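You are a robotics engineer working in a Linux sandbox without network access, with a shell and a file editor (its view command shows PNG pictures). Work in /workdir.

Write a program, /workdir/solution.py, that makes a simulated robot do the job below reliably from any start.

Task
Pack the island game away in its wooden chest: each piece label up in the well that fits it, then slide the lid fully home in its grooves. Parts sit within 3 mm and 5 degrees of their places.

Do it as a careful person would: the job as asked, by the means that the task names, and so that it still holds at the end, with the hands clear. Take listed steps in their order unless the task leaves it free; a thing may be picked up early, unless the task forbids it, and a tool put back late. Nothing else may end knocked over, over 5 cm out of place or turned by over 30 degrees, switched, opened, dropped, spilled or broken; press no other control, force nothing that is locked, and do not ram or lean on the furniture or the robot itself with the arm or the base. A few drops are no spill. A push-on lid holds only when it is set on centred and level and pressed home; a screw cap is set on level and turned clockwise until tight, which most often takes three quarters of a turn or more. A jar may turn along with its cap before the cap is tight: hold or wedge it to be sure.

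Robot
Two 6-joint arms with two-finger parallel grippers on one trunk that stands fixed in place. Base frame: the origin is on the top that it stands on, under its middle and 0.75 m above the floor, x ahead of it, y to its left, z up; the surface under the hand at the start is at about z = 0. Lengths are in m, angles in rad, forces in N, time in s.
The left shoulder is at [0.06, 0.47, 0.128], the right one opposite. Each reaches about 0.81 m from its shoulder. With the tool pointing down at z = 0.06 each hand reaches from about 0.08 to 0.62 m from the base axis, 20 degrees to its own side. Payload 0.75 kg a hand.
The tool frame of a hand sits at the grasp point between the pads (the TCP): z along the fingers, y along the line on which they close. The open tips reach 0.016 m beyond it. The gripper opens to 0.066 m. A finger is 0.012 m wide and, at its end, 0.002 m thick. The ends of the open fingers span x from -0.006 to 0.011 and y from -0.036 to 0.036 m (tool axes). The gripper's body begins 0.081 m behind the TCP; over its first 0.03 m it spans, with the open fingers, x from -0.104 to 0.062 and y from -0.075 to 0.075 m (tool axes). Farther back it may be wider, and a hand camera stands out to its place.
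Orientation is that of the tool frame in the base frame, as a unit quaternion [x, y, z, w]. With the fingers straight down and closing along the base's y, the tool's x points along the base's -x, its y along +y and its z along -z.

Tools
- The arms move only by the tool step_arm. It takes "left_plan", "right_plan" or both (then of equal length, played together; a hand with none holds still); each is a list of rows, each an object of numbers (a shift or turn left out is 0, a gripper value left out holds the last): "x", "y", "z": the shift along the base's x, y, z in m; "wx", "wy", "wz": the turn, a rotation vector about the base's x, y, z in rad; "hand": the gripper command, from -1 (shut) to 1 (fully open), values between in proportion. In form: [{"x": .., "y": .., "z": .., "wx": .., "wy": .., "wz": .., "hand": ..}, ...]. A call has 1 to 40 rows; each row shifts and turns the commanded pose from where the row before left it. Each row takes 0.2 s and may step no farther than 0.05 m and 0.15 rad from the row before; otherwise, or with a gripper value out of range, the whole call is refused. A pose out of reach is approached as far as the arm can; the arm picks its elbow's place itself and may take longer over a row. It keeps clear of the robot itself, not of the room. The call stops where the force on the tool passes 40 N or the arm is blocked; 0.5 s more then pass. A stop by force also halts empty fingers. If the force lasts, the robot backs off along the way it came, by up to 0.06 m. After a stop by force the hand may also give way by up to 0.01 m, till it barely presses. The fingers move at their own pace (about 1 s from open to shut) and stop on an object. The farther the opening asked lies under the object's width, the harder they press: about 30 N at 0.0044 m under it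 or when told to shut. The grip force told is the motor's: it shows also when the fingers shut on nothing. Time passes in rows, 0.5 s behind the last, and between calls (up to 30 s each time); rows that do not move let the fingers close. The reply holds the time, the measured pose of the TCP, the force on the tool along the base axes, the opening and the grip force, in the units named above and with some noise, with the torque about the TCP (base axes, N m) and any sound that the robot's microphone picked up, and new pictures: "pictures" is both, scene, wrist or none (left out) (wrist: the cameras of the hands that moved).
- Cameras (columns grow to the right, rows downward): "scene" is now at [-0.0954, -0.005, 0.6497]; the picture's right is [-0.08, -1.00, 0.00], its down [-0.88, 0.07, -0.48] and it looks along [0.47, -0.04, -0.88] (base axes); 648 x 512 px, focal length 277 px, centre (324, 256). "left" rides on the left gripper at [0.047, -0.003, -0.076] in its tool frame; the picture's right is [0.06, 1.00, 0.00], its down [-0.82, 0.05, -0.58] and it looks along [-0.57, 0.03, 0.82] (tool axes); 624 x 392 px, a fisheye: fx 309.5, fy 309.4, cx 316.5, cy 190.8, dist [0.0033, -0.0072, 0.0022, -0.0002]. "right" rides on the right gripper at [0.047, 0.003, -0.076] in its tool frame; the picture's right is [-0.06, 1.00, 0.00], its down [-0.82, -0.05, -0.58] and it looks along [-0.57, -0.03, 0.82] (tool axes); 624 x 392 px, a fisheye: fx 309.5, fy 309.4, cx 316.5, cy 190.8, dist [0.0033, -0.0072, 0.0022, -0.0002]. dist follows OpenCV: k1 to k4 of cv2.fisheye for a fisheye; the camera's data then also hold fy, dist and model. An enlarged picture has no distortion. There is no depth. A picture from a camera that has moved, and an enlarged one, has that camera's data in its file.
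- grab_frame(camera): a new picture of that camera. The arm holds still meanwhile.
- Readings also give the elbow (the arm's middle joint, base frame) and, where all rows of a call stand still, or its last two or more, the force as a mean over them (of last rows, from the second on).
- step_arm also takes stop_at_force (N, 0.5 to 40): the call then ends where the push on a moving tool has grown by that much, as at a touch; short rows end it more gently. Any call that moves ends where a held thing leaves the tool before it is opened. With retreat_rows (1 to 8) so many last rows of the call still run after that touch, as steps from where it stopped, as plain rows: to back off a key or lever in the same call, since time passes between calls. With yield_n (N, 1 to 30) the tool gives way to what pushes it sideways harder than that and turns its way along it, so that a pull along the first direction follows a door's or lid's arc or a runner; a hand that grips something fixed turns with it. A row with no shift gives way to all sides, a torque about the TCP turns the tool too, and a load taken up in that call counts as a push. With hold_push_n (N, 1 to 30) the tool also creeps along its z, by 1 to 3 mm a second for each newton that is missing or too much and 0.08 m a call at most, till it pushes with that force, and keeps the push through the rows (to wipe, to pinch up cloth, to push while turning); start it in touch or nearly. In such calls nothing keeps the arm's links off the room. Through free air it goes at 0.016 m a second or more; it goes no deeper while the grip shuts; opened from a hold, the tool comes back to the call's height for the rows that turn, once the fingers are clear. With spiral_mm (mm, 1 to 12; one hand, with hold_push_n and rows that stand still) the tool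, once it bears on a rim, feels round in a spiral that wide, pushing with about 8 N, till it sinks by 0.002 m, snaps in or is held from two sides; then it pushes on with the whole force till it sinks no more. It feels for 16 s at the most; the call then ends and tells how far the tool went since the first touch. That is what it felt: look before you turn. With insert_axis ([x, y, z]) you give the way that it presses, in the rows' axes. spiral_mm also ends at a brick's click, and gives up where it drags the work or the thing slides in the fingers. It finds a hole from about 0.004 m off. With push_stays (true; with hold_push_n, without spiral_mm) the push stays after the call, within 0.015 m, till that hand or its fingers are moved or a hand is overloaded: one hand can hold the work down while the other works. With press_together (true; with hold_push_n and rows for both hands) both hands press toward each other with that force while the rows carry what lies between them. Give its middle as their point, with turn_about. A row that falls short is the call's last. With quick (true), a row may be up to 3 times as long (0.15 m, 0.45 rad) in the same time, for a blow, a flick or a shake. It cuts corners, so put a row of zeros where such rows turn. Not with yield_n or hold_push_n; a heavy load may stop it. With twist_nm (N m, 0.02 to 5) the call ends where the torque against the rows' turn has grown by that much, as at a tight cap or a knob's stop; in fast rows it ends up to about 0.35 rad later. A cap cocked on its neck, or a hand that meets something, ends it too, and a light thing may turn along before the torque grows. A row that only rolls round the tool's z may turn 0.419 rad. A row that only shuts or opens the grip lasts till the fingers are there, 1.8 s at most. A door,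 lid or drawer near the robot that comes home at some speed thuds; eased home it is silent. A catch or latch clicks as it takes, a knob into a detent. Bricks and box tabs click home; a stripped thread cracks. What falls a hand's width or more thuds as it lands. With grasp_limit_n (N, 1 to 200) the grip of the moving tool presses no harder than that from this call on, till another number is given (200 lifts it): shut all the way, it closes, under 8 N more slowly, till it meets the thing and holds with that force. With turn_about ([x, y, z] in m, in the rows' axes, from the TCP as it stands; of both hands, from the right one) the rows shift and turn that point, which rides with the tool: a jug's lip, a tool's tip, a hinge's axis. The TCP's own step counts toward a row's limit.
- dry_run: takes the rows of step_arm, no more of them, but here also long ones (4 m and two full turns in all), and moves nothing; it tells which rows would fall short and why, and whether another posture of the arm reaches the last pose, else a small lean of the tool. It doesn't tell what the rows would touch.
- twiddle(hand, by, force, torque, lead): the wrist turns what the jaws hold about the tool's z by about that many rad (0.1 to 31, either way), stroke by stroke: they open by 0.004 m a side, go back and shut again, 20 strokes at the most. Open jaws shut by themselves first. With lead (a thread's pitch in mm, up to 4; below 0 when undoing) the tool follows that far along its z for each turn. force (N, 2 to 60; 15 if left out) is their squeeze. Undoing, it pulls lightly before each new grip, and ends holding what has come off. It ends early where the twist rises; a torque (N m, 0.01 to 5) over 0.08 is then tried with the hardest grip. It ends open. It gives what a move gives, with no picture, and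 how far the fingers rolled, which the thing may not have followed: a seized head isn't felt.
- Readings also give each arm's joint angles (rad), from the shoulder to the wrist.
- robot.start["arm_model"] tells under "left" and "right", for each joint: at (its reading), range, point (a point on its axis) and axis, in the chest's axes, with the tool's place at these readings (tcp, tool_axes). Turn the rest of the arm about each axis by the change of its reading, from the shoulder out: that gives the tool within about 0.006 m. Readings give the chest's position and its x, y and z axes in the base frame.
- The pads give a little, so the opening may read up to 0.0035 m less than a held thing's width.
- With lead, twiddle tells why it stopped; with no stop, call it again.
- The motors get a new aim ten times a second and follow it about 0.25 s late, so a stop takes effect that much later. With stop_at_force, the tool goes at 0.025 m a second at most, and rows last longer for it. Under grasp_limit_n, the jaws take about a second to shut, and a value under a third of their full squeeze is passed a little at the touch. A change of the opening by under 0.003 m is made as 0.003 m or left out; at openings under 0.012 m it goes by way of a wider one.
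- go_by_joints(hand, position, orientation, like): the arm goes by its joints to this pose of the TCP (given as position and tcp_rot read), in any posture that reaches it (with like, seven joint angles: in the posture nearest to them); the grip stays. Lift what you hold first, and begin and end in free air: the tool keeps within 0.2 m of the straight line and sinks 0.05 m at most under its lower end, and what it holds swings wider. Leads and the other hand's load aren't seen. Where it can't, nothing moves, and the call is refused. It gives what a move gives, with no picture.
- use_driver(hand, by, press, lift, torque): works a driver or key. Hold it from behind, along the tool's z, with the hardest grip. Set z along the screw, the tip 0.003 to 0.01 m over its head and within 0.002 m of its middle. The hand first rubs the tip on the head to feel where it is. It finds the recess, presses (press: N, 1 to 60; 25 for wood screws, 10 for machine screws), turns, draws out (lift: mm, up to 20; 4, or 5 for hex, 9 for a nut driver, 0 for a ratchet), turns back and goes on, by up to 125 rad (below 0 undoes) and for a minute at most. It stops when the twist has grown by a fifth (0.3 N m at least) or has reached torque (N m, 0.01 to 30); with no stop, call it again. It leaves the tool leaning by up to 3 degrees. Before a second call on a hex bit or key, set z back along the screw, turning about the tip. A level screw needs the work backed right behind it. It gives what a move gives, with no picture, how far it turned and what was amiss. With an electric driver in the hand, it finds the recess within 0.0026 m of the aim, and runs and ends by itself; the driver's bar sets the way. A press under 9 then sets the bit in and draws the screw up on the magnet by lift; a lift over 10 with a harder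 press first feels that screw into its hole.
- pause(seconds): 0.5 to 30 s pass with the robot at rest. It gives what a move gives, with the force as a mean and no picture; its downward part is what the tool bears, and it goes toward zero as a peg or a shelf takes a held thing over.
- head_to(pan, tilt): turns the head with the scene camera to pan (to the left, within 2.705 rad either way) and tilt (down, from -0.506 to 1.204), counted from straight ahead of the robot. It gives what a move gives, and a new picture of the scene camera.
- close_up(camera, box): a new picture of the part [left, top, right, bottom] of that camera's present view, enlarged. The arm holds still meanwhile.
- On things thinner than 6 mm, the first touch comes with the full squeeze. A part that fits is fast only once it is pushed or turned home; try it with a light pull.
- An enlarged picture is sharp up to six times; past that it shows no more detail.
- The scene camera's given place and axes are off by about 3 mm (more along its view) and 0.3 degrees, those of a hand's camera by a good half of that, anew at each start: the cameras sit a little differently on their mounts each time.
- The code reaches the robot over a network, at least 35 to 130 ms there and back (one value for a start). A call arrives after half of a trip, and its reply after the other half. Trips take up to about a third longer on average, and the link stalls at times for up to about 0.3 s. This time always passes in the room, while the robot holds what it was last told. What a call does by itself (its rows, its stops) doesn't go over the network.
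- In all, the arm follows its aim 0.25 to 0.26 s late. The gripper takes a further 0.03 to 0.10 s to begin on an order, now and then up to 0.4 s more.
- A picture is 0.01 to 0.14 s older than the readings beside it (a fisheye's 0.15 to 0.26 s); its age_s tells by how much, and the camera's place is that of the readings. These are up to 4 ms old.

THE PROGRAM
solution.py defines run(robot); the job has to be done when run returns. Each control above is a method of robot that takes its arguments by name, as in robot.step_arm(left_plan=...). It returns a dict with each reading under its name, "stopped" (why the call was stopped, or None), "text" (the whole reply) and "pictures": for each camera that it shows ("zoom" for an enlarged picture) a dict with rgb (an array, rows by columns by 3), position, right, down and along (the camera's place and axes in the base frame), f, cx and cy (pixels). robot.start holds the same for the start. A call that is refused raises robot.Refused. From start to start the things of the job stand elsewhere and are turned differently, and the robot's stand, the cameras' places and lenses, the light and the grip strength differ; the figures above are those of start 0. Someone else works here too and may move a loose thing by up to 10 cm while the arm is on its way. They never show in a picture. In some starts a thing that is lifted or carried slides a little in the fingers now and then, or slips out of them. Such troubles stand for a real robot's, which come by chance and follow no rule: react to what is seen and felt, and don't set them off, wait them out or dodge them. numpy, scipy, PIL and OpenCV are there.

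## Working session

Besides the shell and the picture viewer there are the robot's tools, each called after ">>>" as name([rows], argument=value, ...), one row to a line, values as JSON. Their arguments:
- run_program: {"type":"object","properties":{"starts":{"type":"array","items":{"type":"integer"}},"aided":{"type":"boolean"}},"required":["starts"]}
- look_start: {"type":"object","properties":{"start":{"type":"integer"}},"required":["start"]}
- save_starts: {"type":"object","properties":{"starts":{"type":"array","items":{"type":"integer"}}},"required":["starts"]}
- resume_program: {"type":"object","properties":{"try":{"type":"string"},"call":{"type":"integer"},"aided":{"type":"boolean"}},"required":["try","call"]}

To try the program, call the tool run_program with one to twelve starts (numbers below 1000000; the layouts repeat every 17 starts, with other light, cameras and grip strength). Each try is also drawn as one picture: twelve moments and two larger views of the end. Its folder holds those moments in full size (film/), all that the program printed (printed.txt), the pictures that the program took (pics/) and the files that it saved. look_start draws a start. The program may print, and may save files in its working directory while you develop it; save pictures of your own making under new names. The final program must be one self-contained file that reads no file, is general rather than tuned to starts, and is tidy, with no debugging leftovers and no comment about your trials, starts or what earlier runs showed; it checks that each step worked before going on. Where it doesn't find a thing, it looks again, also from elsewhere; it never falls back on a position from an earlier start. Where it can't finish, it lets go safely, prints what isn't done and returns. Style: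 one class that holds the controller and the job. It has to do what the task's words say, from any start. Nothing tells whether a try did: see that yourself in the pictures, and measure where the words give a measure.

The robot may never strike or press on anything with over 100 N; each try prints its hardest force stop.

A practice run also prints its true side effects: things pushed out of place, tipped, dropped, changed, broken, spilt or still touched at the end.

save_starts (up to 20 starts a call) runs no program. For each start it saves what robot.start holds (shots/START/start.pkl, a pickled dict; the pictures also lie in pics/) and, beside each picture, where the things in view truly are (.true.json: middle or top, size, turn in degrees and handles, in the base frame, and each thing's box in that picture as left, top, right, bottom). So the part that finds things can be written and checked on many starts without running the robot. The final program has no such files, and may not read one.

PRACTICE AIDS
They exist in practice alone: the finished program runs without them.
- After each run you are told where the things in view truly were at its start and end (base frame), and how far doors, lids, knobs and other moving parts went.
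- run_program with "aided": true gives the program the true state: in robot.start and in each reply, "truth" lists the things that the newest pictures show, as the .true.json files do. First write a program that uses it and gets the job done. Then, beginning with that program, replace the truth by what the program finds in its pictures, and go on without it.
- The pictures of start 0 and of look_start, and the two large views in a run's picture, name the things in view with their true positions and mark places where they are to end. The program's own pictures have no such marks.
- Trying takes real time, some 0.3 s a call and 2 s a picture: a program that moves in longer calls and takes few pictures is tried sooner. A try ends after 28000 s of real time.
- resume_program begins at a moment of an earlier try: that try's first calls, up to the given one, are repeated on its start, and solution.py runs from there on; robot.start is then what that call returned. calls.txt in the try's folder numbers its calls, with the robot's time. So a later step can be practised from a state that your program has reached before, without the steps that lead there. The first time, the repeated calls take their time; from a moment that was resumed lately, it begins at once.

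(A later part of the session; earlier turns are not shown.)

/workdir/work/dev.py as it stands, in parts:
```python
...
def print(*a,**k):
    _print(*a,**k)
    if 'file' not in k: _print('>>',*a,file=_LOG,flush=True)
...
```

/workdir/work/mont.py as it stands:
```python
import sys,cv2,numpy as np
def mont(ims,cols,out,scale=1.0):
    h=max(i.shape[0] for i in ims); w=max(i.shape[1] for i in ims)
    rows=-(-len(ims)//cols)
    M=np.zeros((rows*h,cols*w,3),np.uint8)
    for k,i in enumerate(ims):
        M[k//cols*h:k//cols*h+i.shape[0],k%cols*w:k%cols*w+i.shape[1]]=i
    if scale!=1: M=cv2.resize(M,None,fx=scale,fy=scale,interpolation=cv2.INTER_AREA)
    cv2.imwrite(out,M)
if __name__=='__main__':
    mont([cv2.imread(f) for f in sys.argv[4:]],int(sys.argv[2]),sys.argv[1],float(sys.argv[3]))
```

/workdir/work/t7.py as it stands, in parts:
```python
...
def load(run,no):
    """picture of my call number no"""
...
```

```bash
cd /workdir && sed -n 1,330p src/p5_packer.py
```

```text
# ---------------------------------------------------------------- the job

CARRY_HEIGHT = 0.082  # of the lowest point of the hand and its load
GRIP_FORCE = 12  # the boxes and the cup give in a harder grip
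PAD_GIVE = 1.1 * MM
ROW_KEYS = ("x", "y", "z", "wx", "wy", "wz")


class Packer:
    """Keeps one estimate of the things, the arms' offsets and the cameras' mounts, and works from it.

    A step that goes wrong raises RuntimeError; the job then regroups and plans afresh.
    """

    def __init__(self, robot):
        self.robot = robot
        self.state, self.covariance = np.zeros(0), np.zeros((0, 0))
        self.head_slot = self.new_slot(doubt(np.eye(4), 3, 4, 0.3, 0.3))
        self.arms = [self.new_arm(side) for side in SHOULDERS]
        self.chest = self.new_thing("chest", chest_shape())
        self.lid = self.new_thing("lid", lid_shape())
        self.pieces = [self.new_thing(name, piece_shape(name)) for name in PIECES]
        self.things = [self.chest, self.lid] + self.pieces
        self.overview = None
        self.read(robot.start)

    def new_slot(self, covariance):
        self.state = np.r_[self.state, np.zeros(6)]
        self.covariance = block_diag(self.covariance, covariance)
        return slice(len(self.state) - 6, len(self.state))

    def new_thing(self, name, shape):
        return Record(name=name, shape=shape, slot=self.new_slot(np.zeros((6, 6))), base=None, arm=None,
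                      seated=False)

    def new_arm(self, side):
        """The joints' offsets turn the hand by degrees but shift its tip by millimetres only."""
        q = solve_joints(side, shift(0.33, SHOULDERS[side][1] / 4, 0.1) @ DOWN)
        tip = np.stack([tool_pose(side, q + e * 1e-5)[:3, 3] - tool_pose(side, q)[:3, 3] for e in np.eye(6)], 1)
        tip /= 1e-5 * 7 * MM
        offsets = np.linalg.inv(np.diag((np.array([1.5, 2, 3, 4, 4, 3]) * DEG) ** -2) + tip.T @ tip)
        return Record(side=side, slot=self.new_slot(offsets), mount=self.new_slot(doubt(np.eye(4), 1.7, 1.7, 0.2, 0.2)),
                      joints=None, gap=FULL_GAP, force=None, lag=np.zeros(6), load=None, span=None,
                      calibrated=False, parked=False)

    # ------------------------------------------------------------ what is where

    def read(self, reply):
        for arm in self.arms:
            rotation = Rotation.from_quat(reply[arm.side + "_tcp_rot"]).as_matrix()
            joints = solve_joints(arm.side, pose(rotation, reply[arm.side + "_position"]))
            if arm.joints is not None:
                drift = 0.004 * np.linalg.norm(joints - arm.joints) + 1e-4
                self.covariance[arm.slot, arm.slot] += np.eye(6) * drift ** 2
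            arm.joints, arm.gap = joints, reply[arm.side + "_finger_gap"]
            arm.force = np.array(reply[arm.side + "_wrist_force"])

    def tool(self, arm, x=None):
        return tool_pose(arm.side, arm.joints + (self.state if x is None else x)[arm.slot])

    def where(self, thing, x=None):
        x = self.state if x is None else x
        T = thing.base @ twist(x[thing.slot])
        if thing.arm:
            return self.tool(thing.arm, x) @ T
        return self.where(self.chest, x) @ T if thing.seated else T

    def camera(self, view, x=None):
        x = self.state if x is None else x
        if view.arm:
            mount = HAND_CAMERA @ twist(x[view.arm.mount]) @ inverse(HAND_CAMERA)
            return self.tool(view.arm, x) @ mount @ inverse(tool_pose(view.arm.side, view.arm.joints)) @ view.pose
        eye = shift(*view.pose[:3, 3])
        return eye @ twist(x[self.head_slot]) @ inverse(eye) @ view.pose

    def put(self, thing, T, covariance, arm=None, seated=False):
        """Starts the estimate of a thing afresh at pose T: loose, in a hand or in its well."""
        if thing.arm:
            thing.arm.load = None
        thing.arm, thing.seated = arm, seated
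        if arm:
            arm.load = thing
        thing.base = inverse(self.tool(arm) if arm else self.where(self.chest) if seated else np.eye(4)) @ T
        self.state[thing.slot] = 0
        self.covariance[thing.slot], self.covariance[:, thing.slot] = 0, 0
        self.covariance[thing.slot, thing.slot] = covariance

    def lose(self, thing):
        self.put(thing, np.eye(4), 0)
        thing.base = None

    def blocks(self, *leave_out, fixtures=True):
        """Bounding planes of everything known, but for the things to leave out."""
        result = [s.planes for s in FIXTURES] if fixtures else []
        for thing in self.things:
            if thing.base is not None and not any(thing is other for other in leave_out):
                result += [moved_planes(self.where(thing), s.planes) for s in thing.shape.solids]
        return result

    # ------------------------------------------------------------ looking

    def view(self, picture, arm=None):
        """Prepares a picture and masks the robot in it."""
        view = make_view(picture)
        view.arm = arm
        to_camera = inverse(self.camera(view))
        for other in self.arms:
            if other is arm:
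                mask_out(view, [apply(to_camera @ self.tool(arm), p) for p in finger_parts(arm.gap)], 4)
            elif not other.parked:
                frames = links(other.side, other.joints + self.state[other.slot])
                parts = [apply(frames[-1], p) for p in finger_parts(other.gap) + BODY_PARTS]
                girth = lattice([-0.04] * 3, [0.04] * 3, 1)
                parts += [np.r_[a[:3, 3] + girth, b[:3, 3] + girth] for a, b in zip(frames[:2], frames[1:3])]
                mask_out(view, [apply(to_camera, p) for p in parts], 3)
        return view

    def relative(self, view, thing, x):
        return inverse(self.camera(view, x)) @ self.where(thing, x)

    def sensitivity(self, view, thing, x):
        back = inverse(self.relative(view, thing, x))
        return np.stack([untwist(back @ self.relative(view, thing, x + 1e-5 * e)) for e in np.eye(len(x))], 1) / 1e-5

    def match(self, view, thing, slack):
        """Best fit of a thing near its expected place, allowing it the slack of having moved."""
        guess, H = self.relative(view, thing, self.state), self.sensitivity(view, thing, self.state)
        expected = H @ self.covariance @ H.T + np.eye(6) * 1e-10
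        back = inverse(self.where(thing))
        blocks = thing.shape.shades + [moved_planes(back, b) for b in self.blocks(thing, fixtures=False)]
        shape = thing.shape
        if thing.arm and thing is not self.lid:
            share = np.clip(1 - (thing.arm.gap + PAD_GIVE) / thing.arm.span, 0, 0.15)
            shape = squeezed(shape, self.grip_on(thing)[:3, 1], share)
        starts = guess, search(view, shape, guess, expected + slack, blocks)
        fits = [refine(view, shape, T, guess, expected + slack, blocks) for T in starts]
        fit = max(filter(None, fits), key=lambda f: f.support, default=None)
        if fit:
            away = untwist(inverse(guess) @ fit.pose)
            trust = np.linalg.inv(np.eye(6) + fit.information @ lasting_error(fit.pose))
            fit.pull, fit.information = trust @ np.linalg.solve(expected + slack, away), trust @ fit.information
            g = fit.pull + fit.information @ away
            tight, loose = (g @ np.linalg.solve(fit.information + np.linalg.inv(c), g) for c in (expected, expected + slack))
            fit.surprise = loose - tight
        return fit

    def sight(self, view, thing, slack=None):
        """Updates the estimate from a picture of a thing; False if the thing isn't seen there."""
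        if slack is None:
            T = self.where(thing)
            slack = doubt(T, 2, 3, 3, 3, self.tool(thing.arm)[:3, 3]) if thing.arm else doubt(T, 6, 1, 0.1, 4)
        fit = self.match(view, thing, slack)
        if not convincing(fit):
            return False
        if fit.surprise > 12:
            self.covariance[thing.slot, thing.slot] += slack
        x, P = self.state, self.covariance
        for _ in range(2):
            H = self.sensitivity(view, thing, x)
            error = untwist(inverse(fit.pose) @ self.relative(view, thing, x))
            gain = P @ H.T @ np.linalg.inv(np.eye(6) + fit.information @ H @ P @ H.T)
            x = self.state + gain @ (fit.pull + fit.information @ (H @ (x - self.state) - error))
        P = P - gain @ fit.information @ H @ P
        self.state, self.covariance = x, (P + P.T) / 2
        return True

    def hunt(self, views, thing, rests=(np.eye(4),)):
        """Looks for a loose thing anywhere in the pictures."""
        shape, options = thing.shape, []
        self.lose(thing)
        others = self.blocks(fixtures=False)
        for view, rest in itertools.product(views, rests):
            rest = shift(0, 0, 2.5 * MM * (thing is not self.chest)) @ grounded(shape, rest)
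            options += [(score, T, view) for score, T in candidates(view, self.camera(view), shape, rest)
                        if not others or clearance(apply(T, shape.middle[None]), others) > 0]
        best, best_merit = None, 0
        for _, T, view in sorted(options, key=lambda option: -option[0])[:5]:
            covariance = doubt(T, max(5, shape.size.max() / 20 / MM), 0.3 if thing is self.chest else 2.5, 0.1, 7)
            self.put(thing, T, covariance)
            fit = self.match(view, thing, 0)
            if convincing(fit) and fit.support * fit.contrast > best_merit:
                best, best_merit = (T, covariance, view), fit.support * fit.contrast
        self.lose(thing)
        if best:
            self.put(thing, *best[:2])
            self.sight(best[2], thing, 0)
        return bool(best)

    def zoom(self, points):
        """Enlarged picture from the head of the part of the room round some points."""
        uv = project(self.overview, apply(inverse(self.camera(self.overview)), points))
        size = np.array(self.overview.clear.shape[::-1])
        low, high = np.clip(uv.min(0), 0, size - 20), np.clip(uv.max(0), 20, size)
        box = [int(v) for v in np.r_[low, np.maximum(high, low + 20)]]
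        return self.view(self.robot.close_up(camera="scene", box=box)["pictures"]["zoom"])

    def survey(self, things):
        """Finds things from the head, with the arms out of the way."""
        for arm in self.arms:
            self.park(arm)
        for pan, tilt in ((0, 1.0), (0.25, 1.1), (-0.25, 0.9)):
            reply = self.robot.head_to(pan=pan, tilt=tilt)
            self.read(reply)
            self.overview = self.view(reply["pictures"]["scene"])
            self.covariance[self.head_slot, self.head_slot] += doubt(np.eye(4), 0.5, 0.5, 0.1, 0.1)
            tiles = []
            for thing in things:
                if thing is self.chest or thing is self.lid:
                    self.hunt([self.overview], thing)
                    continue
                tiles = tiles or [self.zoom(lattice((x - 0.23, y - 0.23, 0), (x + 0.23, y + 0.23, 0.05), 1))
                                  for x in (0.14, 0.5) for y in (0.36, 0, -0.36)]
                self.hunt(tiles, thing)
            things = [thing for thing in things if thing.base is None]
            if not things:
                return

    def locate(self, view, thing):
        """Confirms a loose thing's place from a hand's picture; a step can't go on if it has moved far."""
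        before = self.where(thing)
        if not self.sight(view, thing):
            self.hunt([view], thing)
            raise RuntimeError(f"the {thing.name} is not where it was")
        moved = difference(self.where(thing), before)
        if np.linalg.norm(moved[:2]) > 20 * MM:
            raise RuntimeError(f"the {thing.name} has moved")

    # ------------------------------------------------------------ moving

    def send(self, arm, steps, look=False, gap=None, rest=1, **options):
        """Plays shifts and turns of the commanded pose; gives the hand's view if asked to look."""
        rows = []
        for step in steps:
            n = int(max(np.linalg.norm(step[:3]) / 0.048, np.linalg.norm(step[3:]) / 0.145)) + 1
            rows += [dict(zip(ROW_KEYS, (step / n).tolist())) for _ in range(n)]
        rows += [dict(x=0.0) for _ in range(rest + look)]
        if gap is not None:
            rows[0]["hand"] = float(np.clip(2 * gap / FULL_GAP - 1, -1, 1))
        arm.parked = False
        for k in range(0, len(rows), 40):
            pictures = "wrist" if look and k + 40 >= len(rows) else "none"
            reply = self.robot.step_arm(**{arm.side + "_plan": rows[k:k + 40]}, pictures=pictures, **options)
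            self.read(reply)
            short = [key for key in reply if key.startswith(arm.side) and "out of reach" in key]
            if reply["stopped"] or short:
                arm.lag = np.zeros(6)
                raise RuntimeError(reply["stopped"] or short[0])
        return self.view(reply["pictures"][arm.side], arm) if look else None

    def follow(self, arm, path, **options):
        """Goes through joint readings, leading each joint by its play."""
        q, steps = arm.joints, []
        command = tool_pose(arm.side, q + arm.lag)
        for goal in path:
            arm.lag, q = np.clip(arm.lag + 8 * (goal - q), -PLAY, PLAY), goal
            steps.append(difference(tool_pose(arm.side, q + arm.lag), command))
            command = tool_pose(arm.side, q + arm.lag)
        return self.send(arm, steps, **options)

    def joints_for(self, arm, T):
        return solve_joints(arm.side, T) - self.state[arm.slot]

    def line(self, arm, start, end, step):
        d = difference(end, start)
        n = int(max(np.linalg.norm(d[:3]) / step, np.linalg.norm(d[3:]) / (4 * step))) + 1
        between = [pose(twist(d * t)[:3, :3] @ start[:3, :3], start[:3, 3] + d[:3] * t) for t in np.arange(1, n + 1) / n]
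        return list(self.joints_for(arm, np.array(between)))

    def go(self, arm, *poses, step=0.015, **options):
        """Moves the tool along straight lines."""
        poses = [self.tool(arm), *poses]
        path = [q for start, end in zip(poses, poses[1:]) for q in self.line(arm, start, end, step)]
        return self.follow(arm, path, **options)

    def nudge(self, arm, move, pivot, **options):
        """One small shift and turn about a point, added to the command as it stands."""
        lever = self.tool(arm)[:3, 3] - pivot
        return self.send(arm, [np.r_[move[:3] + np.cross(move[3:], lever), move[3:]]], rest=0, **options)

    def raised(self, T, corners=None):
        """Tool pose or poses lifted so that the fingertips and a load's corners (tool frame) clear everything."""
        points = np.r_[[(0, 0, 0.016)], np.zeros((0, 3)) if corners is None else corners]
        lowest = (T[..., 2, :3] @ points.T).min(-1) + T[..., 2, 3]
        result = T.copy()
        result[..., 2, 3] += np.maximum(CARRY_HEIGHT - lowest, 0)
        return result

    def travel(self, arm, goal, **options):
        """Rises, then swings over everything to a pose above the goal."""
        load = arm.load and apply(inverse(self.tool(arm)) @ self.where(arm.load), arm.load.shape.corners)
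        start = self.raised(self.tool(arm), load)
        path = self.line(arm, self.tool(arm), start, 0.02)
        a, b = self.joints_for(arm, np.array([start, shift(0, 0, 0.012) @ self.raised(goal, load)]))
        n = int(max(abs(b - a) / (0.07, 0.08, 0.12, 0.2, 0.2, 0.2))) + 3
        for t in np.linspace(0, 1, n + 1):
            q = a + (b - a) * t * t * (3 - 2 * t)
            path.append(self.joints_for(arm, self.raised(tool_pose(arm.side, q + self.state[arm.slot]), load)))
        path.append(self.joints_for(arm, self.raised(goal, load)))
        return self.follow(arm, path, **options)

    def park(self, arm):
        if not arm.parked:
            side = np.sign(SHOULDERS[arm.side][1])
            self.travel(arm, shift(0.27, side * 0.62, 0.2) @ turn(2, side * 35 * DEG) @ DOWN, rest=0)
            arm.parked = True

    def take_turn(self, arm):
        """Clears the other arm away; an arm's first turn begins with a look into the chest."""
        for other in self.arms:
            if other is not arm:
                self.park(other)
        if not arm.calibrated:
            x, y, _ = self.where(self.chest)[:3, 3] - SHOULDERS[arm.side]
            ahead = shift(*SHOULDERS[arm.side][:2], 0.16) @ turn(2, np.arctan2(y, x))
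            view = self.travel(arm, ahead @ shift(np.clip(np.hypot(x, y) - 0.03, 0.25, 0.52), 0, 0) @ DOWN,
                               gap=FULL_GAP, look=True)
            self.locate(view, self.chest)
            arm.calibrated = True

    # ------------------------------------------------------------ planning

    def grips(self, piece, T):
        """Ways to hold a piece that rests at pose T, as (cost, tool pose in the piece's frame, width)."""
        shape, result = piece.shape, []
        k = np.argmax(abs(T[2, :3]))
        up = np.eye(3)[k] * np.sign(T[2, k])
        if shape.round and k == 2:
            axes = [S[:3, 1] for S in shape.turns]
        else:
            axes = [s * np.eye(3)[j] for j in range(3) if j != k and not (shape.round and j == 2) for s in (1, -1)]
```

```bash
cd /workdir && sed -n 330,800p src/p5_packer.py; cat work/dev.py
```

```text
            axes = [s * np.eye(3)[j] for j in range(3) if j != k and not (shape.round and j == 2) for s in (1, -1)]
        for axis, lean in itertools.product(axes, (0, 10, 20, 30, 40, 50, -10, -20, -30, -40, -50)):
            width = shape.size[0] if shape.round else abs(axis) @ shape.size
            if width < FULL_GAP - 8 * MM:
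                point = shape.middle + up * (shape.size[k] / 2 - (5 + abs(lean) / 12) * MM)
                frame = pose(np.c_[np.cross(axis, -up), axis, -up], point)
                cost = (lean / 30) ** 2 + (lean < 0) + width * 10
                result.append((cost, frame @ turn(1, -lean * DEG) @ shift(-4 * MM, 0, -8 * MM), width))
        return result

    def effort(self, arm, T, corners=None):
        """Strain of reaching tool poses and of rising from them."""
        return np.maximum(strain(self.joints_for(arm, T)), strain(self.joints_for(arm, self.raised(T, corners))))

    def best_seat(self, arm, piece, grip, width):
        """Easiest way into the well with this grip, as (cost, seat in the chest's frame, height of release)."""
        chest, best = self.where(self.chest), (np.inf, None, None)
        if grip[2, 2] > 0 or not -0.15 < -grip[2, 0] < 0.45:
            return best
        seats = piece.shape.seat @ np.array(piece.shape.turns)
        efforts = self.effort(arm, chest @ seats @ grip, apply(inverse(grip), piece.shape.corners))
        blocks, hand = self.blocks(piece), hand_points(width + 4 * MM)
        for k in np.argsort(efforts):
            for height in (0, 2, 4, 6, 7):
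                if efforts[k] + 0.15 * height < best[0]:
                    room = clearance(apply(shift(0, 0, height * MM) @ chest @ seats[k] @ grip, hand), blocks)
                    cost = efforts[k] + 0.15 * height + 0.4 * max(2.5 - room / MM, 0)
                    if room > -0.5 * MM and cost < best[0]:
                        best = cost, seats[k], height * MM
        return best

    def seat_costs(self, arm, piece, grips):
        """Cost of seating the piece with each grip; grips that differ by a turn of the piece cost the same."""
        known = {}
        for _, grip, width in grips:
            key = (*grip[2].round(4), round(width, 4))
            if key not in known:
                known[key] = self.best_seat(arm, piece, grip, width)[0]
            yield known[key]

    def free_spots(self, piece):
        """Bare, level places away from other things, as points on the table or on a tray."""
        radius = np.linalg.norm(piece.shape.size[:2]) / 2
        blocks, result = self.blocks(piece)[1:], []
        to_camera = inverse(self.camera(self.overview))
        disc = np.vstack([at_height(circle(2 * r), 0) for r in np.linspace(0, radius + 0.012, 6)])
        for x, y in lattice((0.1, -0.3), (0.52, 0.3), 0.025):
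            if clearance(np.array([[x, y, 0.015]]), blocks) > radius + 0.03:
                row, column, _ = pixel_index(self.overview, project(self.overview, apply(to_camera, disc + (x, y, 0))))
                result += [(x, y, z) for colour, z in (("wood", 0), ("grey", 5 * MM))
                           if self.overview.maps[COLOURS.index(colour), row, column].min() > 0.4]
        return np.array(result).reshape(-1, 3)

    def stopovers(self, piece, rest):
        """Poses to put the piece down at, resting in a given way, and the cost of going on from each."""
        yaws = np.array([turn(2, a * 30 * DEG) for a in range(12)])
        spots = self.free_spots(piece)
        poses = (twist(np.c_[spots, 0 * spots])[:, None] @ yaws @ grounded(piece.shape, rest)).reshape(-1, 4, 4)
        costs = np.full(len(poses), np.inf)
        grips = [g for g in self.grips(piece, rest) if g[0] < 1.1]
        for arm in self.arms:
            for (cost, grip, _), onward in zip(grips, self.seat_costs(arm, piece, grips)):
                costs = np.minimum(costs, cost + min(onward, 6) + self.effort(arm, poses @ grip))
        return poses, costs

    def best_stopover(self, arm, piece, grip, width, stopovers):
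        poses, onward = stopovers
        costs = onward + self.effort(arm, poses @ grip, apply(inverse(grip), piece.shape.corners))
        blocks, hand = self.blocks(piece), hand_points(width + 10 * MM)
        for k in np.argsort(costs)[:100]:
            if costs[k] < np.inf and clearance(apply(poses[k] @ grip, hand), blocks) > 8 * MM:
                return costs[k], poses[k]
        return np.inf, None

    def best_pick(self, piece):
        """The arm, grip and finger opening that get a piece into its well most easily."""
        T, blocks, options = self.where(piece), self.blocks(piece), []
        grips = self.grips(piece, T)
        for arm in self.arms:
            efforts = self.effort(arm, T @ np.array([grip for _, grip, _ in grips]))
            for (cost, grip, width), effort, onward in zip(grips, efforts, self.seat_costs(arm, piece, grips)):
                corners = apply(inverse(grip), piece.shape.corners)
                if effort < np.inf and self.effort(arm, T @ grip, corners) < np.inf:
                    for spare in (16 * MM, 8 * MM):
                        gap = min(width + spare, FULL_GAP)
                        room = clearance(apply(T @ grip, hand_points(gap)), blocks)
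                        if room > 4 * MM:
                            break
                    if room > 0:
                        options.append(Record(cost=cost + effort + 0.2 * max(8 - room / MM, 0), onward=onward,
                                              arm=arm, grip=grip, width=width, gap=gap))
        if not options:
            raise RuntimeError(f"no way to take the {piece.name}")
        if min(option.onward for option in options) == np.inf:
            stopovers = self.stopovers(piece, np.eye(4))
            options = sorted(options, key=lambda option: option.cost)[:12]
            for option in options:
                option.onward = self.best_stopover(option.arm, piece, option.grip, option.width, stopovers)[0]
        return min(options, key=lambda option: option.cost + min(option.onward, 100))

    # ------------------------------------------------------------ the pieces

    def pick(self, thing, plan):
        arm = plan.arm
        view = self.travel(arm, self.where(thing) @ plan.grip, gap=plan.gap, look=True)
        self.locate(view, thing)
        for _ in range(3):
            self.locate(self.go(arm, shift(0, 0, 0.022) @ self.where(thing) @ plan.grip, look=True), thing)
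            error = difference(self.where(thing) @ plan.grip, self.tool(arm))
            if np.linalg.norm(error[:2]) < 3 * MM and np.linalg.norm(error[3:]) < 2.5 * DEG:
                break
        self.go(arm, self.where(thing) @ plan.grip, step=0.008)
        if difference(self.where(thing) @ plan.grip, self.tool(arm))[2] < -1.5 * MM:
            self.go(arm, self.where(thing) @ plan.grip)
        self.send(arm, [], gap=0, grasp_limit_n=200 if thing is self.lid else GRIP_FORCE)
        T, arm.span = self.where(thing), plan.width
        if not -6 * MM < arm.gap - plan.width < 3 * MM:
            self.send(arm, [], gap=plan.gap)
            self.lose(thing)
            raise RuntimeError(f"missed the {thing.name}")
        self.put(thing, T, doubt(T, 1.5, 1, 1.5, 1.5, self.tool(arm)[:3, 3]), arm)

    def grip_on(self, thing):
        return inverse(self.where(thing)) @ self.tool(thing.arm)

    def check_load(self, view, thing):
        if not self.sight(view, thing):
            if not self.sight(view, thing, doubt(self.where(thing), 4, 7, 9, 6, self.tool(thing.arm)[:3, 3])):
                raise RuntimeError(f"the {thing.name} is not seen in the hand")

    def let_go(self, arm, spare):
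        """Opens the fingers and rises straight up; gives the hand's view from there."""
        self.send(arm, [], gap=arm.gap + spare)
        thing = arm.load
        T = self.where(thing)
        self.put(thing, T, doubt(T, 2, 2, 1, 2))
        return self.go(arm, self.raised(self.tool(arm)), step=0.01, look=True)

    def put_down(self, piece, T):
        arm = piece.arm
        self.check_load(self.travel(arm, T @ self.grip_on(piece), look=True), piece)
        self.go(arm, shift(0, 0, 8 * MM) @ T @ self.grip_on(piece))
        self.go(arm, shift(0, 0, -1 * MM) @ T @ self.grip_on(piece), step=0.005)
        view = self.let_go(arm, 12 * MM)
        self.put(piece, T, doubt(T, 4, 1.5, 0.1, 4))
        self.locate(view, piece)

    def seat_pose(self, piece, seat):
        """Where the piece belongs; a round one may keep its turn."""
        T = self.where(self.chest) @ seat
        return T @ turn(2, untwist(inverse(T) @ self.where(piece))[5]) if piece.shape.round else T

    def misfit(self, piece, seat):
        """The move that would seat the piece, how far its foot is off sideways, and the foot's highest point."""
        move, radius = difference(self.seat_pose(piece, seat), self.where(piece)), piece.shape.size[0] / 2
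        tilt = np.linalg.norm(move[3:5])
        off = np.linalg.norm(move[:2]) + radius * (0.7 * abs(move[5]) + max(tilt - 1.5 * DEG, 0))
        return move, off, radius * tilt - move[2]

    def check_approach(self, view, piece):
        self.check_load(view, piece)
        self.covariance[self.chest.slot, self.chest.slot] += doubt(np.eye(4), 0.3, 0, 0, 0.1)
        self.locate(view, self.chest)

    def land(self, piece, seat, release):
        """Steers the foot into its well in small steps, bearing on the rim only lightly; True once it is in."""
        arm, rim = piece.arm, (INSERT_TOP - WELL_FLOOR) * MM
        free, balked, looked = min(arm.force[2], 2), 0, True
        for step in range(60):
            move, off, highest = self.misfit(piece, seat)
            height, push, inside = -move[2], arm.force[2] - free, highest < rim - 1.2 * MM
            done = highest < rim - 4 * MM and (height < release + 1 * MM or push > 4)
            if done and looked:
                return True
            if push > (5 if inside else 2):
                drop = -1.5 * MM * (off > 1.2 * MM or push > 4)
                balked += 1
            elif inside:
                drop = np.clip(height - release, 0, 3 * MM)
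            elif off < (0.9 + 0.01 * step) * MM:
                drop = np.clip(height - rim, 1.2 * MM, 3 * MM)
            else:
                drop = np.clip(height - rim - off, -1 * MM * (off > 2 * MM), 3 * MM)
            feel = np.clip(0.2 * balked - 0.6, 0, 1.3) * MM * np.array([np.cos(0.7 * balked), np.sin(0.7 * balked)])
            sideways = np.clip(0.8 * (move[:2] + feel * (not inside)), -2.5 * MM, 2.5 * MM)
            turning = 0.6 * move[3:] * (abs(move[3:]) > np.array([0.7, 0.7, 0.2]) * DEG)
            looked = done or step % 3 == 2
            view = self.nudge(arm, np.r_[sideways, -drop, turning] * (not done), self.where(piece)[:3, 3], look=looked)
            if looked:
                self.check_approach(view, piece)
        return False

    def insert(self, piece, seat, release):
        arm = piece.arm
        self.check_approach(self.travel(arm, self.where(self.chest) @ seat @ self.grip_on(piece), look=True), piece)
        hover = shift(0, 0, (INSERT_TOP - WELL_FLOOR + 9) * MM) @ self.seat_pose(piece, seat) @ self.grip_on(piece)
        self.check_approach(self.go(arm, shift(0, 0, 0.04) @ hover, hover, step=0.01, look=True), piece)
        if not self.land(piece, seat, release):
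            raise RuntimeError(f"the {piece.name} doesn't go into its well")
        T = self.seat_pose(piece, seat)
        view = self.let_go(arm, 5 * MM)
        self.sight(view, self.chest)
        self.put(piece, T, doubt(T, 1, 3, 2, 1), seated=True)
        if not self.sight(view, piece):
            self.lose(piece)
            raise RuntimeError(f"the {piece.name} is not seen in its well")
        move = self.misfit(piece, seat)[0]
        if -move[2] > 2.5 * MM or np.linalg.norm(move[3:5]) > 4.5 * DEG:
            T = self.where(piece)
            self.put(piece, T, doubt(T, 2, 2, 5, 3))
            raise RuntimeError(f"the {piece.name} doesn't sit down in its well")

    def pack(self, piece):
        """One step toward having the piece in its well."""
        if not piece.arm:
            plan = self.best_pick(piece)
            self.take_turn(plan.arm)
            self.pick(piece, plan)
        arm, grip = piece.arm, self.grip_on(piece)
        _, seat, release = self.best_seat(arm, piece, grip, arm.gap)
        if seat is not None:
            return self.insert(piece, seat, release)
        _, spot = self.best_stopover(arm, piece, grip, arm.gap, self.stopovers(piece, np.eye(4)))
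        if spot is None:
            raise RuntimeError(f"no place to put the {piece.name} down")
        self.put_down(piece, spot)

    def work(self):
        self.survey(self.things)
        for piece in self.pieces:
            for _ in range(6):
                try:
                    lost = [thing for thing in (self.chest, piece) if thing.base is None]
                    if lost:
                        self.survey(lost)
                    if piece.base is not None:
                        self.pack(piece)
                except RuntimeError as trouble:
                    print(trouble)
                    for arm in self.arms:
                        if not arm.parked:
                            self.send(arm, [], rest=4)
                            if arm.load and arm.gap < arm.span - 7 * MM:
                                self.lose(arm.load)
                            self.go(arm, self.raised(self.tool(arm)))
                if piece.seated:
                    break
        for arm in self.arms:
            self.park(arm)


def run(robot):
    Packer(robot).work()


# ================= development wrapper =================
import pickle, time, traceback
np.set_printoptions(precision=1,suppress=True,linewidth=200)
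_TN={'chest':'wooden game chest','lid':'sliding lid'}
_LOG=open('dev.txt','w')
_print=print
def print(*a,**k):
    _print(*a,**k)
    if 'file' not in k: _print('>>',*a,file=_LOG,flush=True)
class _Rec:
    def __init__(s,robot):
        s._r=robot; s.start=robot.start; s.Refused=robot.Refused; s.log=[]; s.n=0; s.truth={}; s.keep('start',{},robot.start)
    def keep(s,name,kw,r):
        q=dict(r); q['pictures']={k:{a:b for a,b in p.items() if a!='rgb'} for k,p in r.get('pictures',{}).items()}
        s.log.append((s.n,name,kw,q)); s.last=r
        for t in r.get('truth',None) or []: s.truth[t['name']]=t
        if 'left_position' in r: s.t=r['t']
    def __getattr__(s,name):
        f=getattr(s._r,name)
        def call(**kw):
            r=f(**kw); s.n+=1; s.keep(name,kw,r)
            if r.get('stopped'): print('#%d STOPPED'%s.n,r['stopped'])
            for k in r:
                if 'sound' in k or 'heard' in k: print('#%d'%s.n,k,r[k])
            return r
        return call
class Dev(Packer):
    quiet=False
    def say(s,*a): print('#%d t%.0f'%(s.robot.n,s.robot.t),*a,file=_LOG,flush=True)
    def match(s,view,thing,slack):
        f=super().match(view,thing,slack); s.lastfit=f; return f
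    def true_error(s,thing):
        t=s.robot.truth.get(_TN.get(thing.name,thing.name))
        if not t or thing.base is None: return ''
        T=s.where(thing); e=(apply(T,thing.shape.middle)-t['centre'])*1e3
        return 'vs truth %s tilt %s'%(e,t['tilt'])
    def sight(s,view,thing,slack=None):
        g=s.relative(view,thing,s.state); ok=super().sight(view,thing,slack); f=s.lastfit
        if f:
            d=difference(s.camera(view)@f.pose,s.camera(view)@g)
            s.say('  see',view.arm.side if view.arm else 'head',thing.name,'held' if thing.arm else '','OK' if ok else 'FAIL','sup %.2f con %.2f n%d surp %.0f'%(f.support,f.contrast,len(f.rows),f.surprise),'inn',d[:3]*1e3,d[3:]/DEG,s.true_error(thing))
            if not hasattr(view,'im'):
                view.im=view.lens['rgb'][:,:,::-1].copy(); view.no=s.robot.n
            for u,gd in zip(project(view,apply(f.pose,thing.shape.points[f.rows])),f.good):
                cv2.circle(view.im,(int(round(u[0]*16)),int(round(u[1]*16))),14,(0,255,0) if gd else (0,0,255),-1,cv2.LINE_AA,4)
            if view.arm or not ok or thing.arm or thing.seated: cv2.imwrite('v%03d.jpg'%view.no,view.im,[cv2.IMWRITE_JPEG_QUALITY,90])
        else: s.say('  see',thing.name,'NOTHING')
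        return ok
    def misfit(s,piece,seat):
        r=super().misfit(piece,seat); m=r[0]
        s.say('  misfit off %.2f h %.1f tilt %.1f'%(r[1]*1e3,-m[2]*1e3,np.linalg.norm(m[3:5])/DEG),'xy %.2f %.2f yaw %.2f'%(m[0]*1e3,m[1]*1e3,m[5]/DEG),'F',np.array(s.robot.last.get(piece.arm.side+'_wrist_force',[0])) if piece.arm else ''); return r
    def pick(s,thing,plan):
        s.say('PICK',thing.name,plan.arm.side,'lean %.0f'%(np.arcsin(np.clip(-(s.where(thing)@plan.grip)[2,0],-1,1))/DEG),'w %.0f cost %.1f onward %.1f'%(plan.width*1e3,plan.cost,plan.onward),'q',s.joints_for(plan.arm,s.where(thing)@plan.grip))
        super().pick(thing,plan); g=s.grip_on(thing); s.say('  held gap %.1f force'%(plan.arm.gap*1e3),s.robot.last[plan.arm.side+'_gripper_force'],'grip err',untwist(inverse(plan.grip)@g)*np.r_[[1e3]*3,[1/DEG]*3])
    def insert(s,piece,seat,release):
        s.say('INSERT',piece.name,'release %.0f'%(release*1e3),'q',s.joints_for(piece.arm,s.where(s.chest)@seat@s.grip_on(piece))); super().insert(piece,seat,release)
        s.say('  DONE',piece.name,untwist(inverse(seat)@inverse(s.where(s.chest))@s.where(piece))*np.r_[[1e3]*3,[1/DEG]*3])
    def put_down(s,piece,T):
        s.say('PUT DOWN',piece.name,T[:3,3]*1e3); super().put_down(piece,T)
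    def survey(s,things):
        s.say('SURVEY',[t.name for t in things]); super().survey(things)
def run(robot):
    r=_Rec(robot); t0=time.time(); p=Dev(r)
    try: p.work()
    except Exception: traceback.print_exc(file=__import__('sys').stdout)
    finally:
        for a in p.arms: p.say(a.side,'offsets',p.state[a.slot]/DEG,'mount',p.state[a.mount]*1e3)
        print('calls',r.n,'real %.0f s'%(time.time()-t0),'seated',sum(q.seated for q in p.pieces)); pickle.dump(r.log,open('log.pkl','wb'))
```

```bash
cd /workdir && ls; ls runs | tail -30; ls runs/012_start0 | head -30; ls work; python3 -c "
import json,glob
f=glob.glob('shots/0/pics/*scene*.true.json'); print(f); 
for t in json.load(open(f[0])): print(t)
"
```

```text
__pycache__
build.sh
pics
runs
shots
solution.py
src
start0
work
002_start1
003_start0
004_start0
005_start1
006_start1
007_start17
007_start19
007_start21
007_start24
007_start26
007_start27
007_start28
007_start29
007_start31
007_start32
007_start43
007_start56
008_start0
009_start0
010_start0
010_start1
011_start0
011_start1
011_start2
012_start0
012_start1
012_start2
012_start3
012_start4
012_start5
calls.txt
dev.txt
film
film.png
log.pkl
pics
printed.txt
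solution.py
v010.jpg
v011.jpg
v012.jpg
v015.jpg
v016.jpg
v019.jpg
v022.jpg
v025.jpg
v027.jpg
v029.jpg
v030.jpg
v031.jpg
v034.jpg
v035.jpg
v038.jpg
v041.jpg
v044.jpg
v047.jpg
v049.jpg
v051.jpg
v052.jpg
v053.jpg
a.png
an10.py
an3.py
an4.py
an5.py
an6.py
an7.py
an8.py
an9.py
b.png
c.png
calchest.py
calls.py
chest.pkl
chest0.py
dev.py
exp2.py
exp3.py
exp4.py
exp5.py
exp6.py
exp7.py
exp_head.py
fitcmd.py
geo.py
kin0.py
lib.py
m0.png
m1.png
m2.png
mont.py
t1.py
t2.py
t3.py
t4.py
t5.py
t6.py
t7.py
t8.py
vis0.py
['shots/0/pics/000_scene.true.json']
time_s
things
```

View /workdir/start0/pics/000_scene.png

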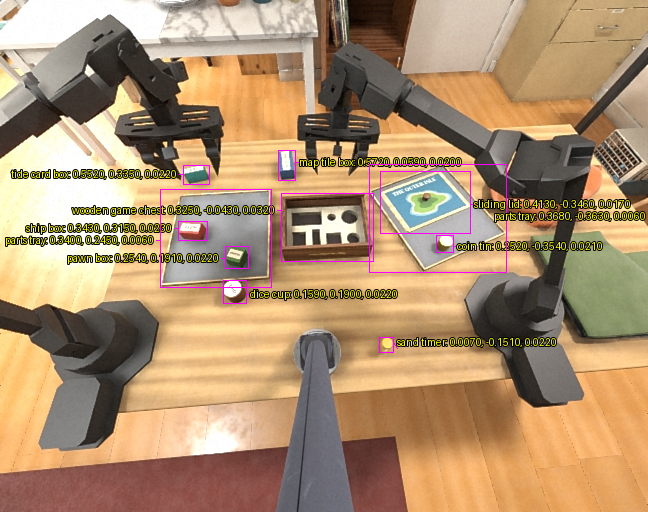

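```bash
cd /workdir && python3 -c "
import json,glob
for s in range(17):
    f=glob.glob('shots/%d/pics/*scene*.true.json'%s)
    d=json.load(open(f[0]))['things']
    if s==0:
        for t in d: print(t)
    print(s,[(t['name'][:6],[round(x*1e3) for x in t.get('centre',t.get('top'))],t.get('turn'),t.get('yaw')) for t in d if t['name'] in ('wooden game chest','sliding lid','parts tray')])
"; cat work/lib.py; cat work/t7.py; cat work/calls.py; sed -n 1,200p work/exp7.py | head -80
```

```text
{'name': 'wooden game chest', 'centre': [0.325, -0.043, 0.032], 'size': [0.226, 0.166, 0.064], 'yaw': -91.0, 'tilt': 0, 'foot_top_z': [0.0, 0.064], 'box': [281, 193, 373, 261]}
{'name': 'map tile box', 'centre': [0.572, 0.059, 0.02], 'size': [0.084, 0.044, 0.04], 'yaw': -177.0, 'tilt': 0, 'foot_top_z': [0.0, 0.04], 'box': [278, 150, 295, 180]}
{'name': 'dice cup', 'centre': [0.159, 0.19, 0.022], 'size': [0.046, 0.046, 0.043], 'yaw': 34.0, 'tilt': 0, 'foot_top_z': [0.0, 0.043], 'box': [223, 280, 246, 303]}
{'name': 'sand timer', 'centre': [0.007, -0.151, 0.022], 'size': [0.024, 0.024, 0.044], 'yaw': -1.0, 'tilt': 0, 'foot_top_z': [0.0, 0.044], 'box': [379, 337, 393, 352]}
{'name': 'ship box', 'centre': [0.343, 0.315, 0.023], 'size': [0.036, 0.054, 0.036], 'yaw': 171.0, 'tilt': 0, 'foot_top_z': [0.005, 0.041], 'box': [178, 221, 207, 240]}
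{'name': 'tide card box', 'centre': [0.552, 0.335, 0.022], 'size': [0.021, 0.062, 0.044], 'yaw': -167.0, 'tilt': 0, 'foot_top_z': [0.0, 0.044], 'box': [183, 165, 209, 184]}
{'name': 'pawn box', 'centre': [0.254, 0.191, 0.022], 'size': [0.04, 0.04, 0.034], 'yaw': -111.0, 'tilt': 0, 'foot_top_z': [0.005, 0.039], 'box': [225, 246, 248, 268]}
{'name': 'coin tin', 'centre': [0.252, -0.354, 0.021], 'size': [0.034, 0.034, 0.032], 'yaw': 16.0, 'tilt': 0, 'foot_top_z': [0.005, 0.037], 'box': [436, 235, 453, 252]}
{'name': 'sliding lid', 'centre': [0.413, -0.346, 0.017], 'size': [0.221, 0.156, 0.024], 'yaw': -70.0, 'tilt': 0, 'foot_top_z': [0.005, 0.029], 'box': [380, 171, 470, 233]}
{'name': 'parts tray', 'centre': [0.34, 0.245, 0.006], 'size': [0.27, 0.29, 0.012], 'yaw': -90.0, 'tilt': 0, 'foot_top_z': [0.0, 0.012], 'box': [160, 189, 271, 287]}
{'name': 'parts tray', 'centre': [0.368, -0.363, 0.006], 'size': [0.27, 0.29, 0.012], 'yaw': -70.0, 'tilt': 0, 'foot_top_z': [0.0, 0.012], 'box': [369, 164, 506, 272]}
0 [('wooden', [325, -43, 32], None, -91.0), ('slidin', [413, -346, 17], None, -70.0), ('parts ', [340, 245, 6], None, -90.0), ('parts ', [368, -363, 6], None, -70.0)]
1 [('wooden', [305, -40, 32], None, -90.0), ('slidin', [422, -307, 17], None, -91.0), ('parts ', [340, 245, 6], None, -90.0), ('parts ', [374, -306, 6], None, -91.0)]
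2 [('wooden', [323, -30, 32], None, -93.0), ('slidin', [404, -344, 17], None, -87.0), ('parts ', [340, 245, 6], None, -90.0), ('parts ', [356, -347, 6], None, -87.0)]
3 [('wooden', [301, -41, 32], None, -89.0), ('slidin', [409, -340, 17], None, -86.0), ('parts ', [350, 264, 6], None, -89.0), ('parts ', [361, -343, 6], None, -86.0)]
4 [('wooden', [309, -36, 32], None, -94.0), ('slidin', [392, -347, 17], None, -92.0), ('parts ', [340, 245, 6], None, -90.0), ('parts ', [344, -345, 6], None, -92.0)]
5 [('wooden', [285, -25, 32], None, -88.0), ('slidin', [418, -348, 17], None, -83.0), ('parts ', [372, 281, 6], None, -104.0), ('parts ', [370, -354, 6], None, -83.0)]
6 [('wooden', [269, -33, 32], None, -85.0), ('slidin', [425, -357, 17], None, -98.0), ('parts ', [340, 245, 6], None, -90.0), ('parts ', [377, -351, 6], None, -98.0)]
7 [('wooden', [304, -44, 32], None, -97.0), ('slidin', [393, -335, 17], None, -82.0), ('parts ', [376, 275, 6], None, -85.0), ('parts ', [345, -342, 6], None, -82.0)]
8 [('wooden', [314, -38, 32], None, -83.0), ('slidin', [425, -377, 17], None, -107.0), ('parts ', [340, 245, 6], None, -90.0), ('parts ', [379, -363, 6], None, -107.0)]
9 [('wooden', [355, 44, 32], None, 93.0), ('slidin', [256, 349, 17], None, 87.0), ('parts ', [288, -274, 6], None, 84.0), ('parts ', [304, 346, 6], None, 87.0)]
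10 [('wooden', [305, -40, 32], None, -90.0), ('slidin', [393, -351, 17], None, -100.0), ('parts ', [378, 244, 6], None, -84.0), ('parts ', [346, -343, 6], None, -100.0)]
11 [('wooden', [307, -45, 32], None, -85.0), ('slidin', [388, -325, 17], None, -90.0), ('parts ', [340, 245, 6], None, -90.0), ('parts ', [340, -325, 6], None, -90.0)]
12 [('wooden', [317, -36, 32], None, -90.0), ('slidin', [411, -351, 17], None, -100.0), ('parts ', [375, 280, 6], None, -103.0), ('parts ', [363, -343, 6], None, -100.0)]
13 [('wooden', [314, -30, 32], None, -93.0), ('slidin', [415, -333, 17], None, -99.0), ('parts ', [379, 271, 6], None, -92.0), ('parts ', [368, -325, 6], None, -99.0)]
14 [('wooden', [281, -33, 32], None, -85.0), ('slidin', [410, -357, 17], None, -104.0), ('parts ', [333, 257, 6], None, -86.0), ('parts ', [363, -345, 6], None, -104.0)]
15 [('wooden', [315, -26, 32], None, -88.0), ('slidin', [420, -350, 17], None, -78.0), ('parts ', [373, 269, 6], None, -102.0), ('parts ', [373, -360, 6], None, -78.0)]
16 [('wooden', [267, -40, 32], None, -81.0), ('slidin', [426, -352, 17], None, -99.0), ('parts ', [327, 274, 6], None, -95.0), ('parts ', [378, -345, 6], None, -99.0)]
import glob,sys,pickle,time
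src=''.join(open(f).read() for f in sorted(glob.glob('/workdir/src/p*.py')))
exec(compile(src,'all.py','exec'))
open('/tmp/all.py','w').write(src)
sys.path.insert(0,'/workdir/work')
from mont import mont
np.set_printoptions(precision=2,suppress=True,linewidth=200)
def draw(view,shape,f,im=None):
    if im is None: im=view.lens['rgb'][:,:,::-1].copy()
    for u,g in zip(project(view,apply(f.pose,shape.points[f.rows])),f.good):
        cv2.circle(im,(int(round(u[0]*16)),int(round(u[1]*16))),16,(0,255,0) if g else (0,0,255),-1,cv2.LINE_AA,4)
    return im
TN={'chest':'wooden game chest','lid':'sliding lid'}
def truth_pose(truth,name):
    t=[t for t in truth if t['name']==TN.get(name,name)][0]
    y=t['yaw']+(90 if name in('ship box','tide card box') else 0)
    return shift(t['centre'][0],t['centre'][1],t['foot_top_z'][0])@turn(2,y*DEG)
exec(open('/workdir/work/lib.py').read())
import json,copy
from scipy.optimize import minimize
def load(run,no):
    """picture of my call number no"""
    log=pickle.load(open('/workdir/runs/%s/log.pkl'%run,'rb'))
    e=[e for e in log if e[0]==no][0]; r=e[3]; cam=list(r['pictures'])[0]; pic=dict(r['pictures'][cam])
    for f in glob.glob('/workdir/runs/%s/pics/*_%s.json'%(run,cam)):
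        j=json.load(open(f))
        if 'position' in j and np.allclose(j['position'],pic['position'],atol=6e-5) and np.allclose(j['along'],pic['along'],atol=2e-3):
            pic['rgb']=cv2.imread(f[:-4]+'png')[:,:,::-1].copy(); return r,cam,pic
    raise Exception('no pic')
def scaled(shape,A):
    s=copy.copy(shape); s.points=shape.points@A.T; return s
if __name__=='__main__':
  ims=[]
  for run,no,name in (('011_start2',50,'pawn box'),('011_start0',244,'dice cup'),('011_start0',40,'pawn box'),('011_start2',25,'ship box')):
    r,cam,pic=load(run,no); view=make_view(pic)
    tool=pose(Rotation.from_quat(r[cam+'_tcp_rot']).as_matrix(),r[cam+'_position'])
    mask_out(view,[apply(inverse(view.pose)@tool,p) for p in finger_parts(r[cam+'_finger_gap'])],4)
    shape=piece_shape(name); H=shape.size[2]
    best=None
    for yaw in ((0,) if shape.round else (0,90)):
      for lean in (0,10,20):
        G=inverse(shift(0,0,H-0.005)@DOWN@turn(1,-lean*DEG)@shift(-0.004,0,-0.008))@turn(2,yaw*DEG)
        g=inverse(view.pose)@tool@G; cov=np.diag(np.r_[[3e-3]*3,[3*DEG]*3]**2)
        f=refine(view,shape,search(view,shape,g,cov,[]),g,cov,[])
        if f and (best is None or f.support>best[0].support): best=f,yaw,cov
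    f0,yaw,cov=best; pin=0 if yaw else 1; w=shape.size[pin]; res=[]
    for sp in np.arange(0.86,1.011,0.02):
      for so in np.arange(0.98,1.121,0.02):
        d=np.ones(3); d[pin]=sp; d[1-pin]=so; s=scaled(shape,np.diag(d))
        f=refine(view,s,search(view,s,f0.pose,cov,[]),f0.pose,cov,[]); 
        uv,inw=trace(view,apply(f.pose,s.points[f.rows]),s.along[f.rows]@f.pose[:3,:3].T); off,cl=find_edges(view,uv,inw,s.colours[f.rows],2.0)
        res.append((np.mean(np.where(cl,np.minimum(abs(off),1.5),1.5)),f.support,sp,so,f,s))
    res.sort(key=lambda x:x[0])
    print(run,name,'gap',r[cam+'_finger_gap'],'ratio %.3f'%(r[cam+'_finger_gap']/w),'rigid sup %.2f'%f0.support)
    for x in res[:4]: print('   err %.2f sup %.2f sp %.2f so %.2f'%x[:4],'top in tool',apply(inverse(tool)@view.pose@x[4].pose,[0,0,H])*1e3)
    ims.append(cv2.resize(draw(view,res[0][5],res[0][4])[20:260,180:450],None,fx=1.5,fy=1.5))
  mont(ims,4,'/tmp/m.png')
import sys,pickle,numpy as np
np.set_printoptions(precision=1,suppress=True,linewidth=200)
log=pickle.load(open('/workdir/runs/%s/log.pkl'%sys.argv[1],'rb'))
a,b=int(sys.argv[2]),int(sys.argv[3]); name_t=sys.argv[4] if len(sys.argv)>4 else None
for n,name,kw,r in log:
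    if a<=n<=b and 'left_position' in r:
        s='right' if 'right_plan' in kw else 'left'
        rows=kw.get(s+'_plan',[])
        tr=[(t['centre'],t['tilt'],t['yaw']) for t in r.get('truth',None) or [] if name_t and t['name']==name_t]
        print('#%d'%n,name[:4],s[0],len(rows),'hand',[round(x['hand'],2) for x in rows if 'hand' in x],'p',np.array(r[s+'_position'])*1e3,'F',np.array(r[s+'_wrist_force']),'gap %.1f'%(r[s+'_finger_gap']*1e3),'gf',r[s+'_gripper_force'],tr or '',[(k,r[k]) for k in r if 'sound' in k or 'heard' in k] or '')

def run(robot):
    r=_Rec(robot); p=Dev(r)
    left=robot.start['left_position'][0]>0.2941 and robot.start['left_position'][0]<0.2943
    arm=p.arms[0 if left else 1]; other=p.arms[1 if left else 0]
    p.park(other)
    T=shift(0.296,0.036,0.10)@DOWN if left else shift(0.35,0.0,0.10)@turn(2,1.0)@DOWN@turn(1,-10*DEG)
    p.travel(arm,T)
    rng=np.random.default_rng(1)
    foot=np.array([0,0,0.028])
    def jac():
        return np.stack([apply(tool_pose(arm.side,arm.joints+e*1e-5),foot)-apply(p.tool(arm),foot) for e in np.eye(6)],1)/1e-5
    def step(var,d):
        q=arm.joints.copy()
        if var=='V1':
            p.send(arm,[np.r_[d,0,0,0]],rest=0); return
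        dq=np.zeros(6)
        if var=='V2':
            dq[[0,2,4]]=np.linalg.solve(jac()[:,[0,2,4]],d); dq[5]=dq[0]
        else:
            dq=p.joints_for(arm,shift(*d)@p.tool(arm))-q
        s=np.sign(dq); w=np.clip(abs(dq)/0.001,0,1)
        dq=dq+s*w*np.maximum(0.7*PLAY-s*arm.lag,0)
        p.send(arm,[difference(tool_pose(arm.side,q+arm.lag+dq),tool_pose(arm.side,q+arm.lag))],rest=0)
        arm.lag=np.clip(arm.lag+dq-(arm.joints-q),-PLAY,PLAY)
    for trial in range(6):
        off=rng.normal(size=2)*1.5e-3
        for var in ('V1','V2','V3'):
            goal=apply(T,foot)
            H=shift(*off,0.007)@T
            p.go(arm,shift(0,0,0.04)@H,shift(0,0,0.015)@H,H,rest=0)
            out=[]
            for k in range(22):
                e=apply(p.tool(arm),foot)-goal; lat=np.linalg.norm(e[:2])
                out.append('%.1f/%.1f'%(lat*1e3,e[2]*1e3))
                if e[2]<-0.0015: break
                want=-0.003 if lat<0.45e-3 else 0.001+1.5*lat
                dz=np.clip(want-e[2],-0.002,0)
                step(var,np.r_[-np.clip(0.8*e[:2],-0.002,0.002),dz])
            print(var,len(out),'tilt %.1f'%(np.linalg.norm(difference(p.tool(arm),T)[3:])/DEG),' '.join(out))
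    pickle.dump(r.log,open('log.pkl','wb'))
```

```bash
cd /workdir && ls runs/012_start0/film runs/002_start1/pics runs/003_start0/pics runs/004_start0/pics runs/005_start1/pics runs/006_start1/pics | head -150; tail -5 runs/012_start0/calls.txt; tail -5 runs/012_start0/dev.txt
```

```text
runs/002_start1/pics:
000_left.json
000_left.png
000_right.json
000_right.png
000_scene.json
000_scene.png

runs/003_start0/pics:
000_left.json
000_left.png
000_right.json
000_right.png
000_scene.json
000_scene.png
001_zoom.json
001_zoom.png
002_zoom.json
002_zoom.png
004_right.json
004_right.png
005_zoom.json
005_zoom.png
006_right.json
006_right.png
008_right.json
008_right.png
009_zoom.json
009_zoom.png
010_right.json
010_right.png
012_zoom.json
012_zoom.png
014_right.json
014_right.png
014_scene.json
014_scene.png
015_right.json
015_right.png
016_zoom.json
016_zoom.png

runs/004_start0/pics:
000_left.json
000_left.png
000_right.json
000_right.png
000_scene.json
000_scene.png
002_scene.json
002_scene.png
003_zoom.json
003_zoom.png
004_right.json
004_right.png
004_scene.json
004_scene.png
005_zoom.json
005_zoom.png
006_scene.json
006_scene.png
007_zoom.json
007_zoom.png
008_right.json
008_right.png
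009_zoom.json
009_zoom.png
010_right.json
010_right.png
012_zoom.json
012_zoom.png
013_right.json
013_right.png
014_zoom.json
014_zoom.png
017_right.json
017_right.png
018_zoom.json
018_zoom.png
019_right.json
019_right.png
020_zoom.json
020_zoom.png
023_right.json
023_right.png
024_zoom.json
024_zoom.png
026_right.json
026_right.png
027_zoom.json
027_zoom.png
029_right.json
029_right.png
031_zoom.json
031_zoom.png
032_right.json
032_right.png
033_zoom.json
033_zoom.png
037_right.json
037_right.png
038_zoom.json
038_zoom.png
042_right.json
042_right.png
043_zoom.json
043_zoom.png
048_left.json
048_left.png
049_zoom.json
049_zoom.png
053_left.json
053_left.png
054_zoom.json
054_zoom.png
058_left.json
058_left.png
059_zoom.json
059_zoom.png
063_left.json
063_left.png
064_zoom.json
064_zoom.png
067_left.json
067_left.png
069_zoom.json
069_zoom.png

runs/005_start1/pics:
000_left.json
000_left.png
000_right.json
000_right.png
000_scene.json
000_scene.png
002_right.json
002_right.png
002_scene.json
002_scene.png
003_zoom.json
003_zoom.png
004_right.json
004_right.png
004_scene.json
004_scene.png
005_right.json
005_right.png
005_scene.json
005_scene.png
006_right.json
177 377.6 s step_arm
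178 378.6 s step_arm
179 380.1 s step_arm
180 382.1 s step_arm
181 388.9 s step_arm
#180 t382   misfit off 0.38 h -1.6 tilt 0.7 xy 0.22 0.31 yaw -0.00 F 
#180 t382   DONE sand timer [-0.1 -0.4 -1.6  0.1 -0.6 -0. ]
#181 t389 left offsets [-0.  -0.2  0.1  1.3 -2.5 -2.6] mount [ 0.6 -0.3 -0.4  2.7  3.8 -0.4]
#181 t389 right offsets [-1.1  0.   0.2  3.  -3.1  3.3] mount [-0.6  0.7 -2.9 -1.4  2.1 -0. ]
>> calls 181 real 405 s seated 7
```

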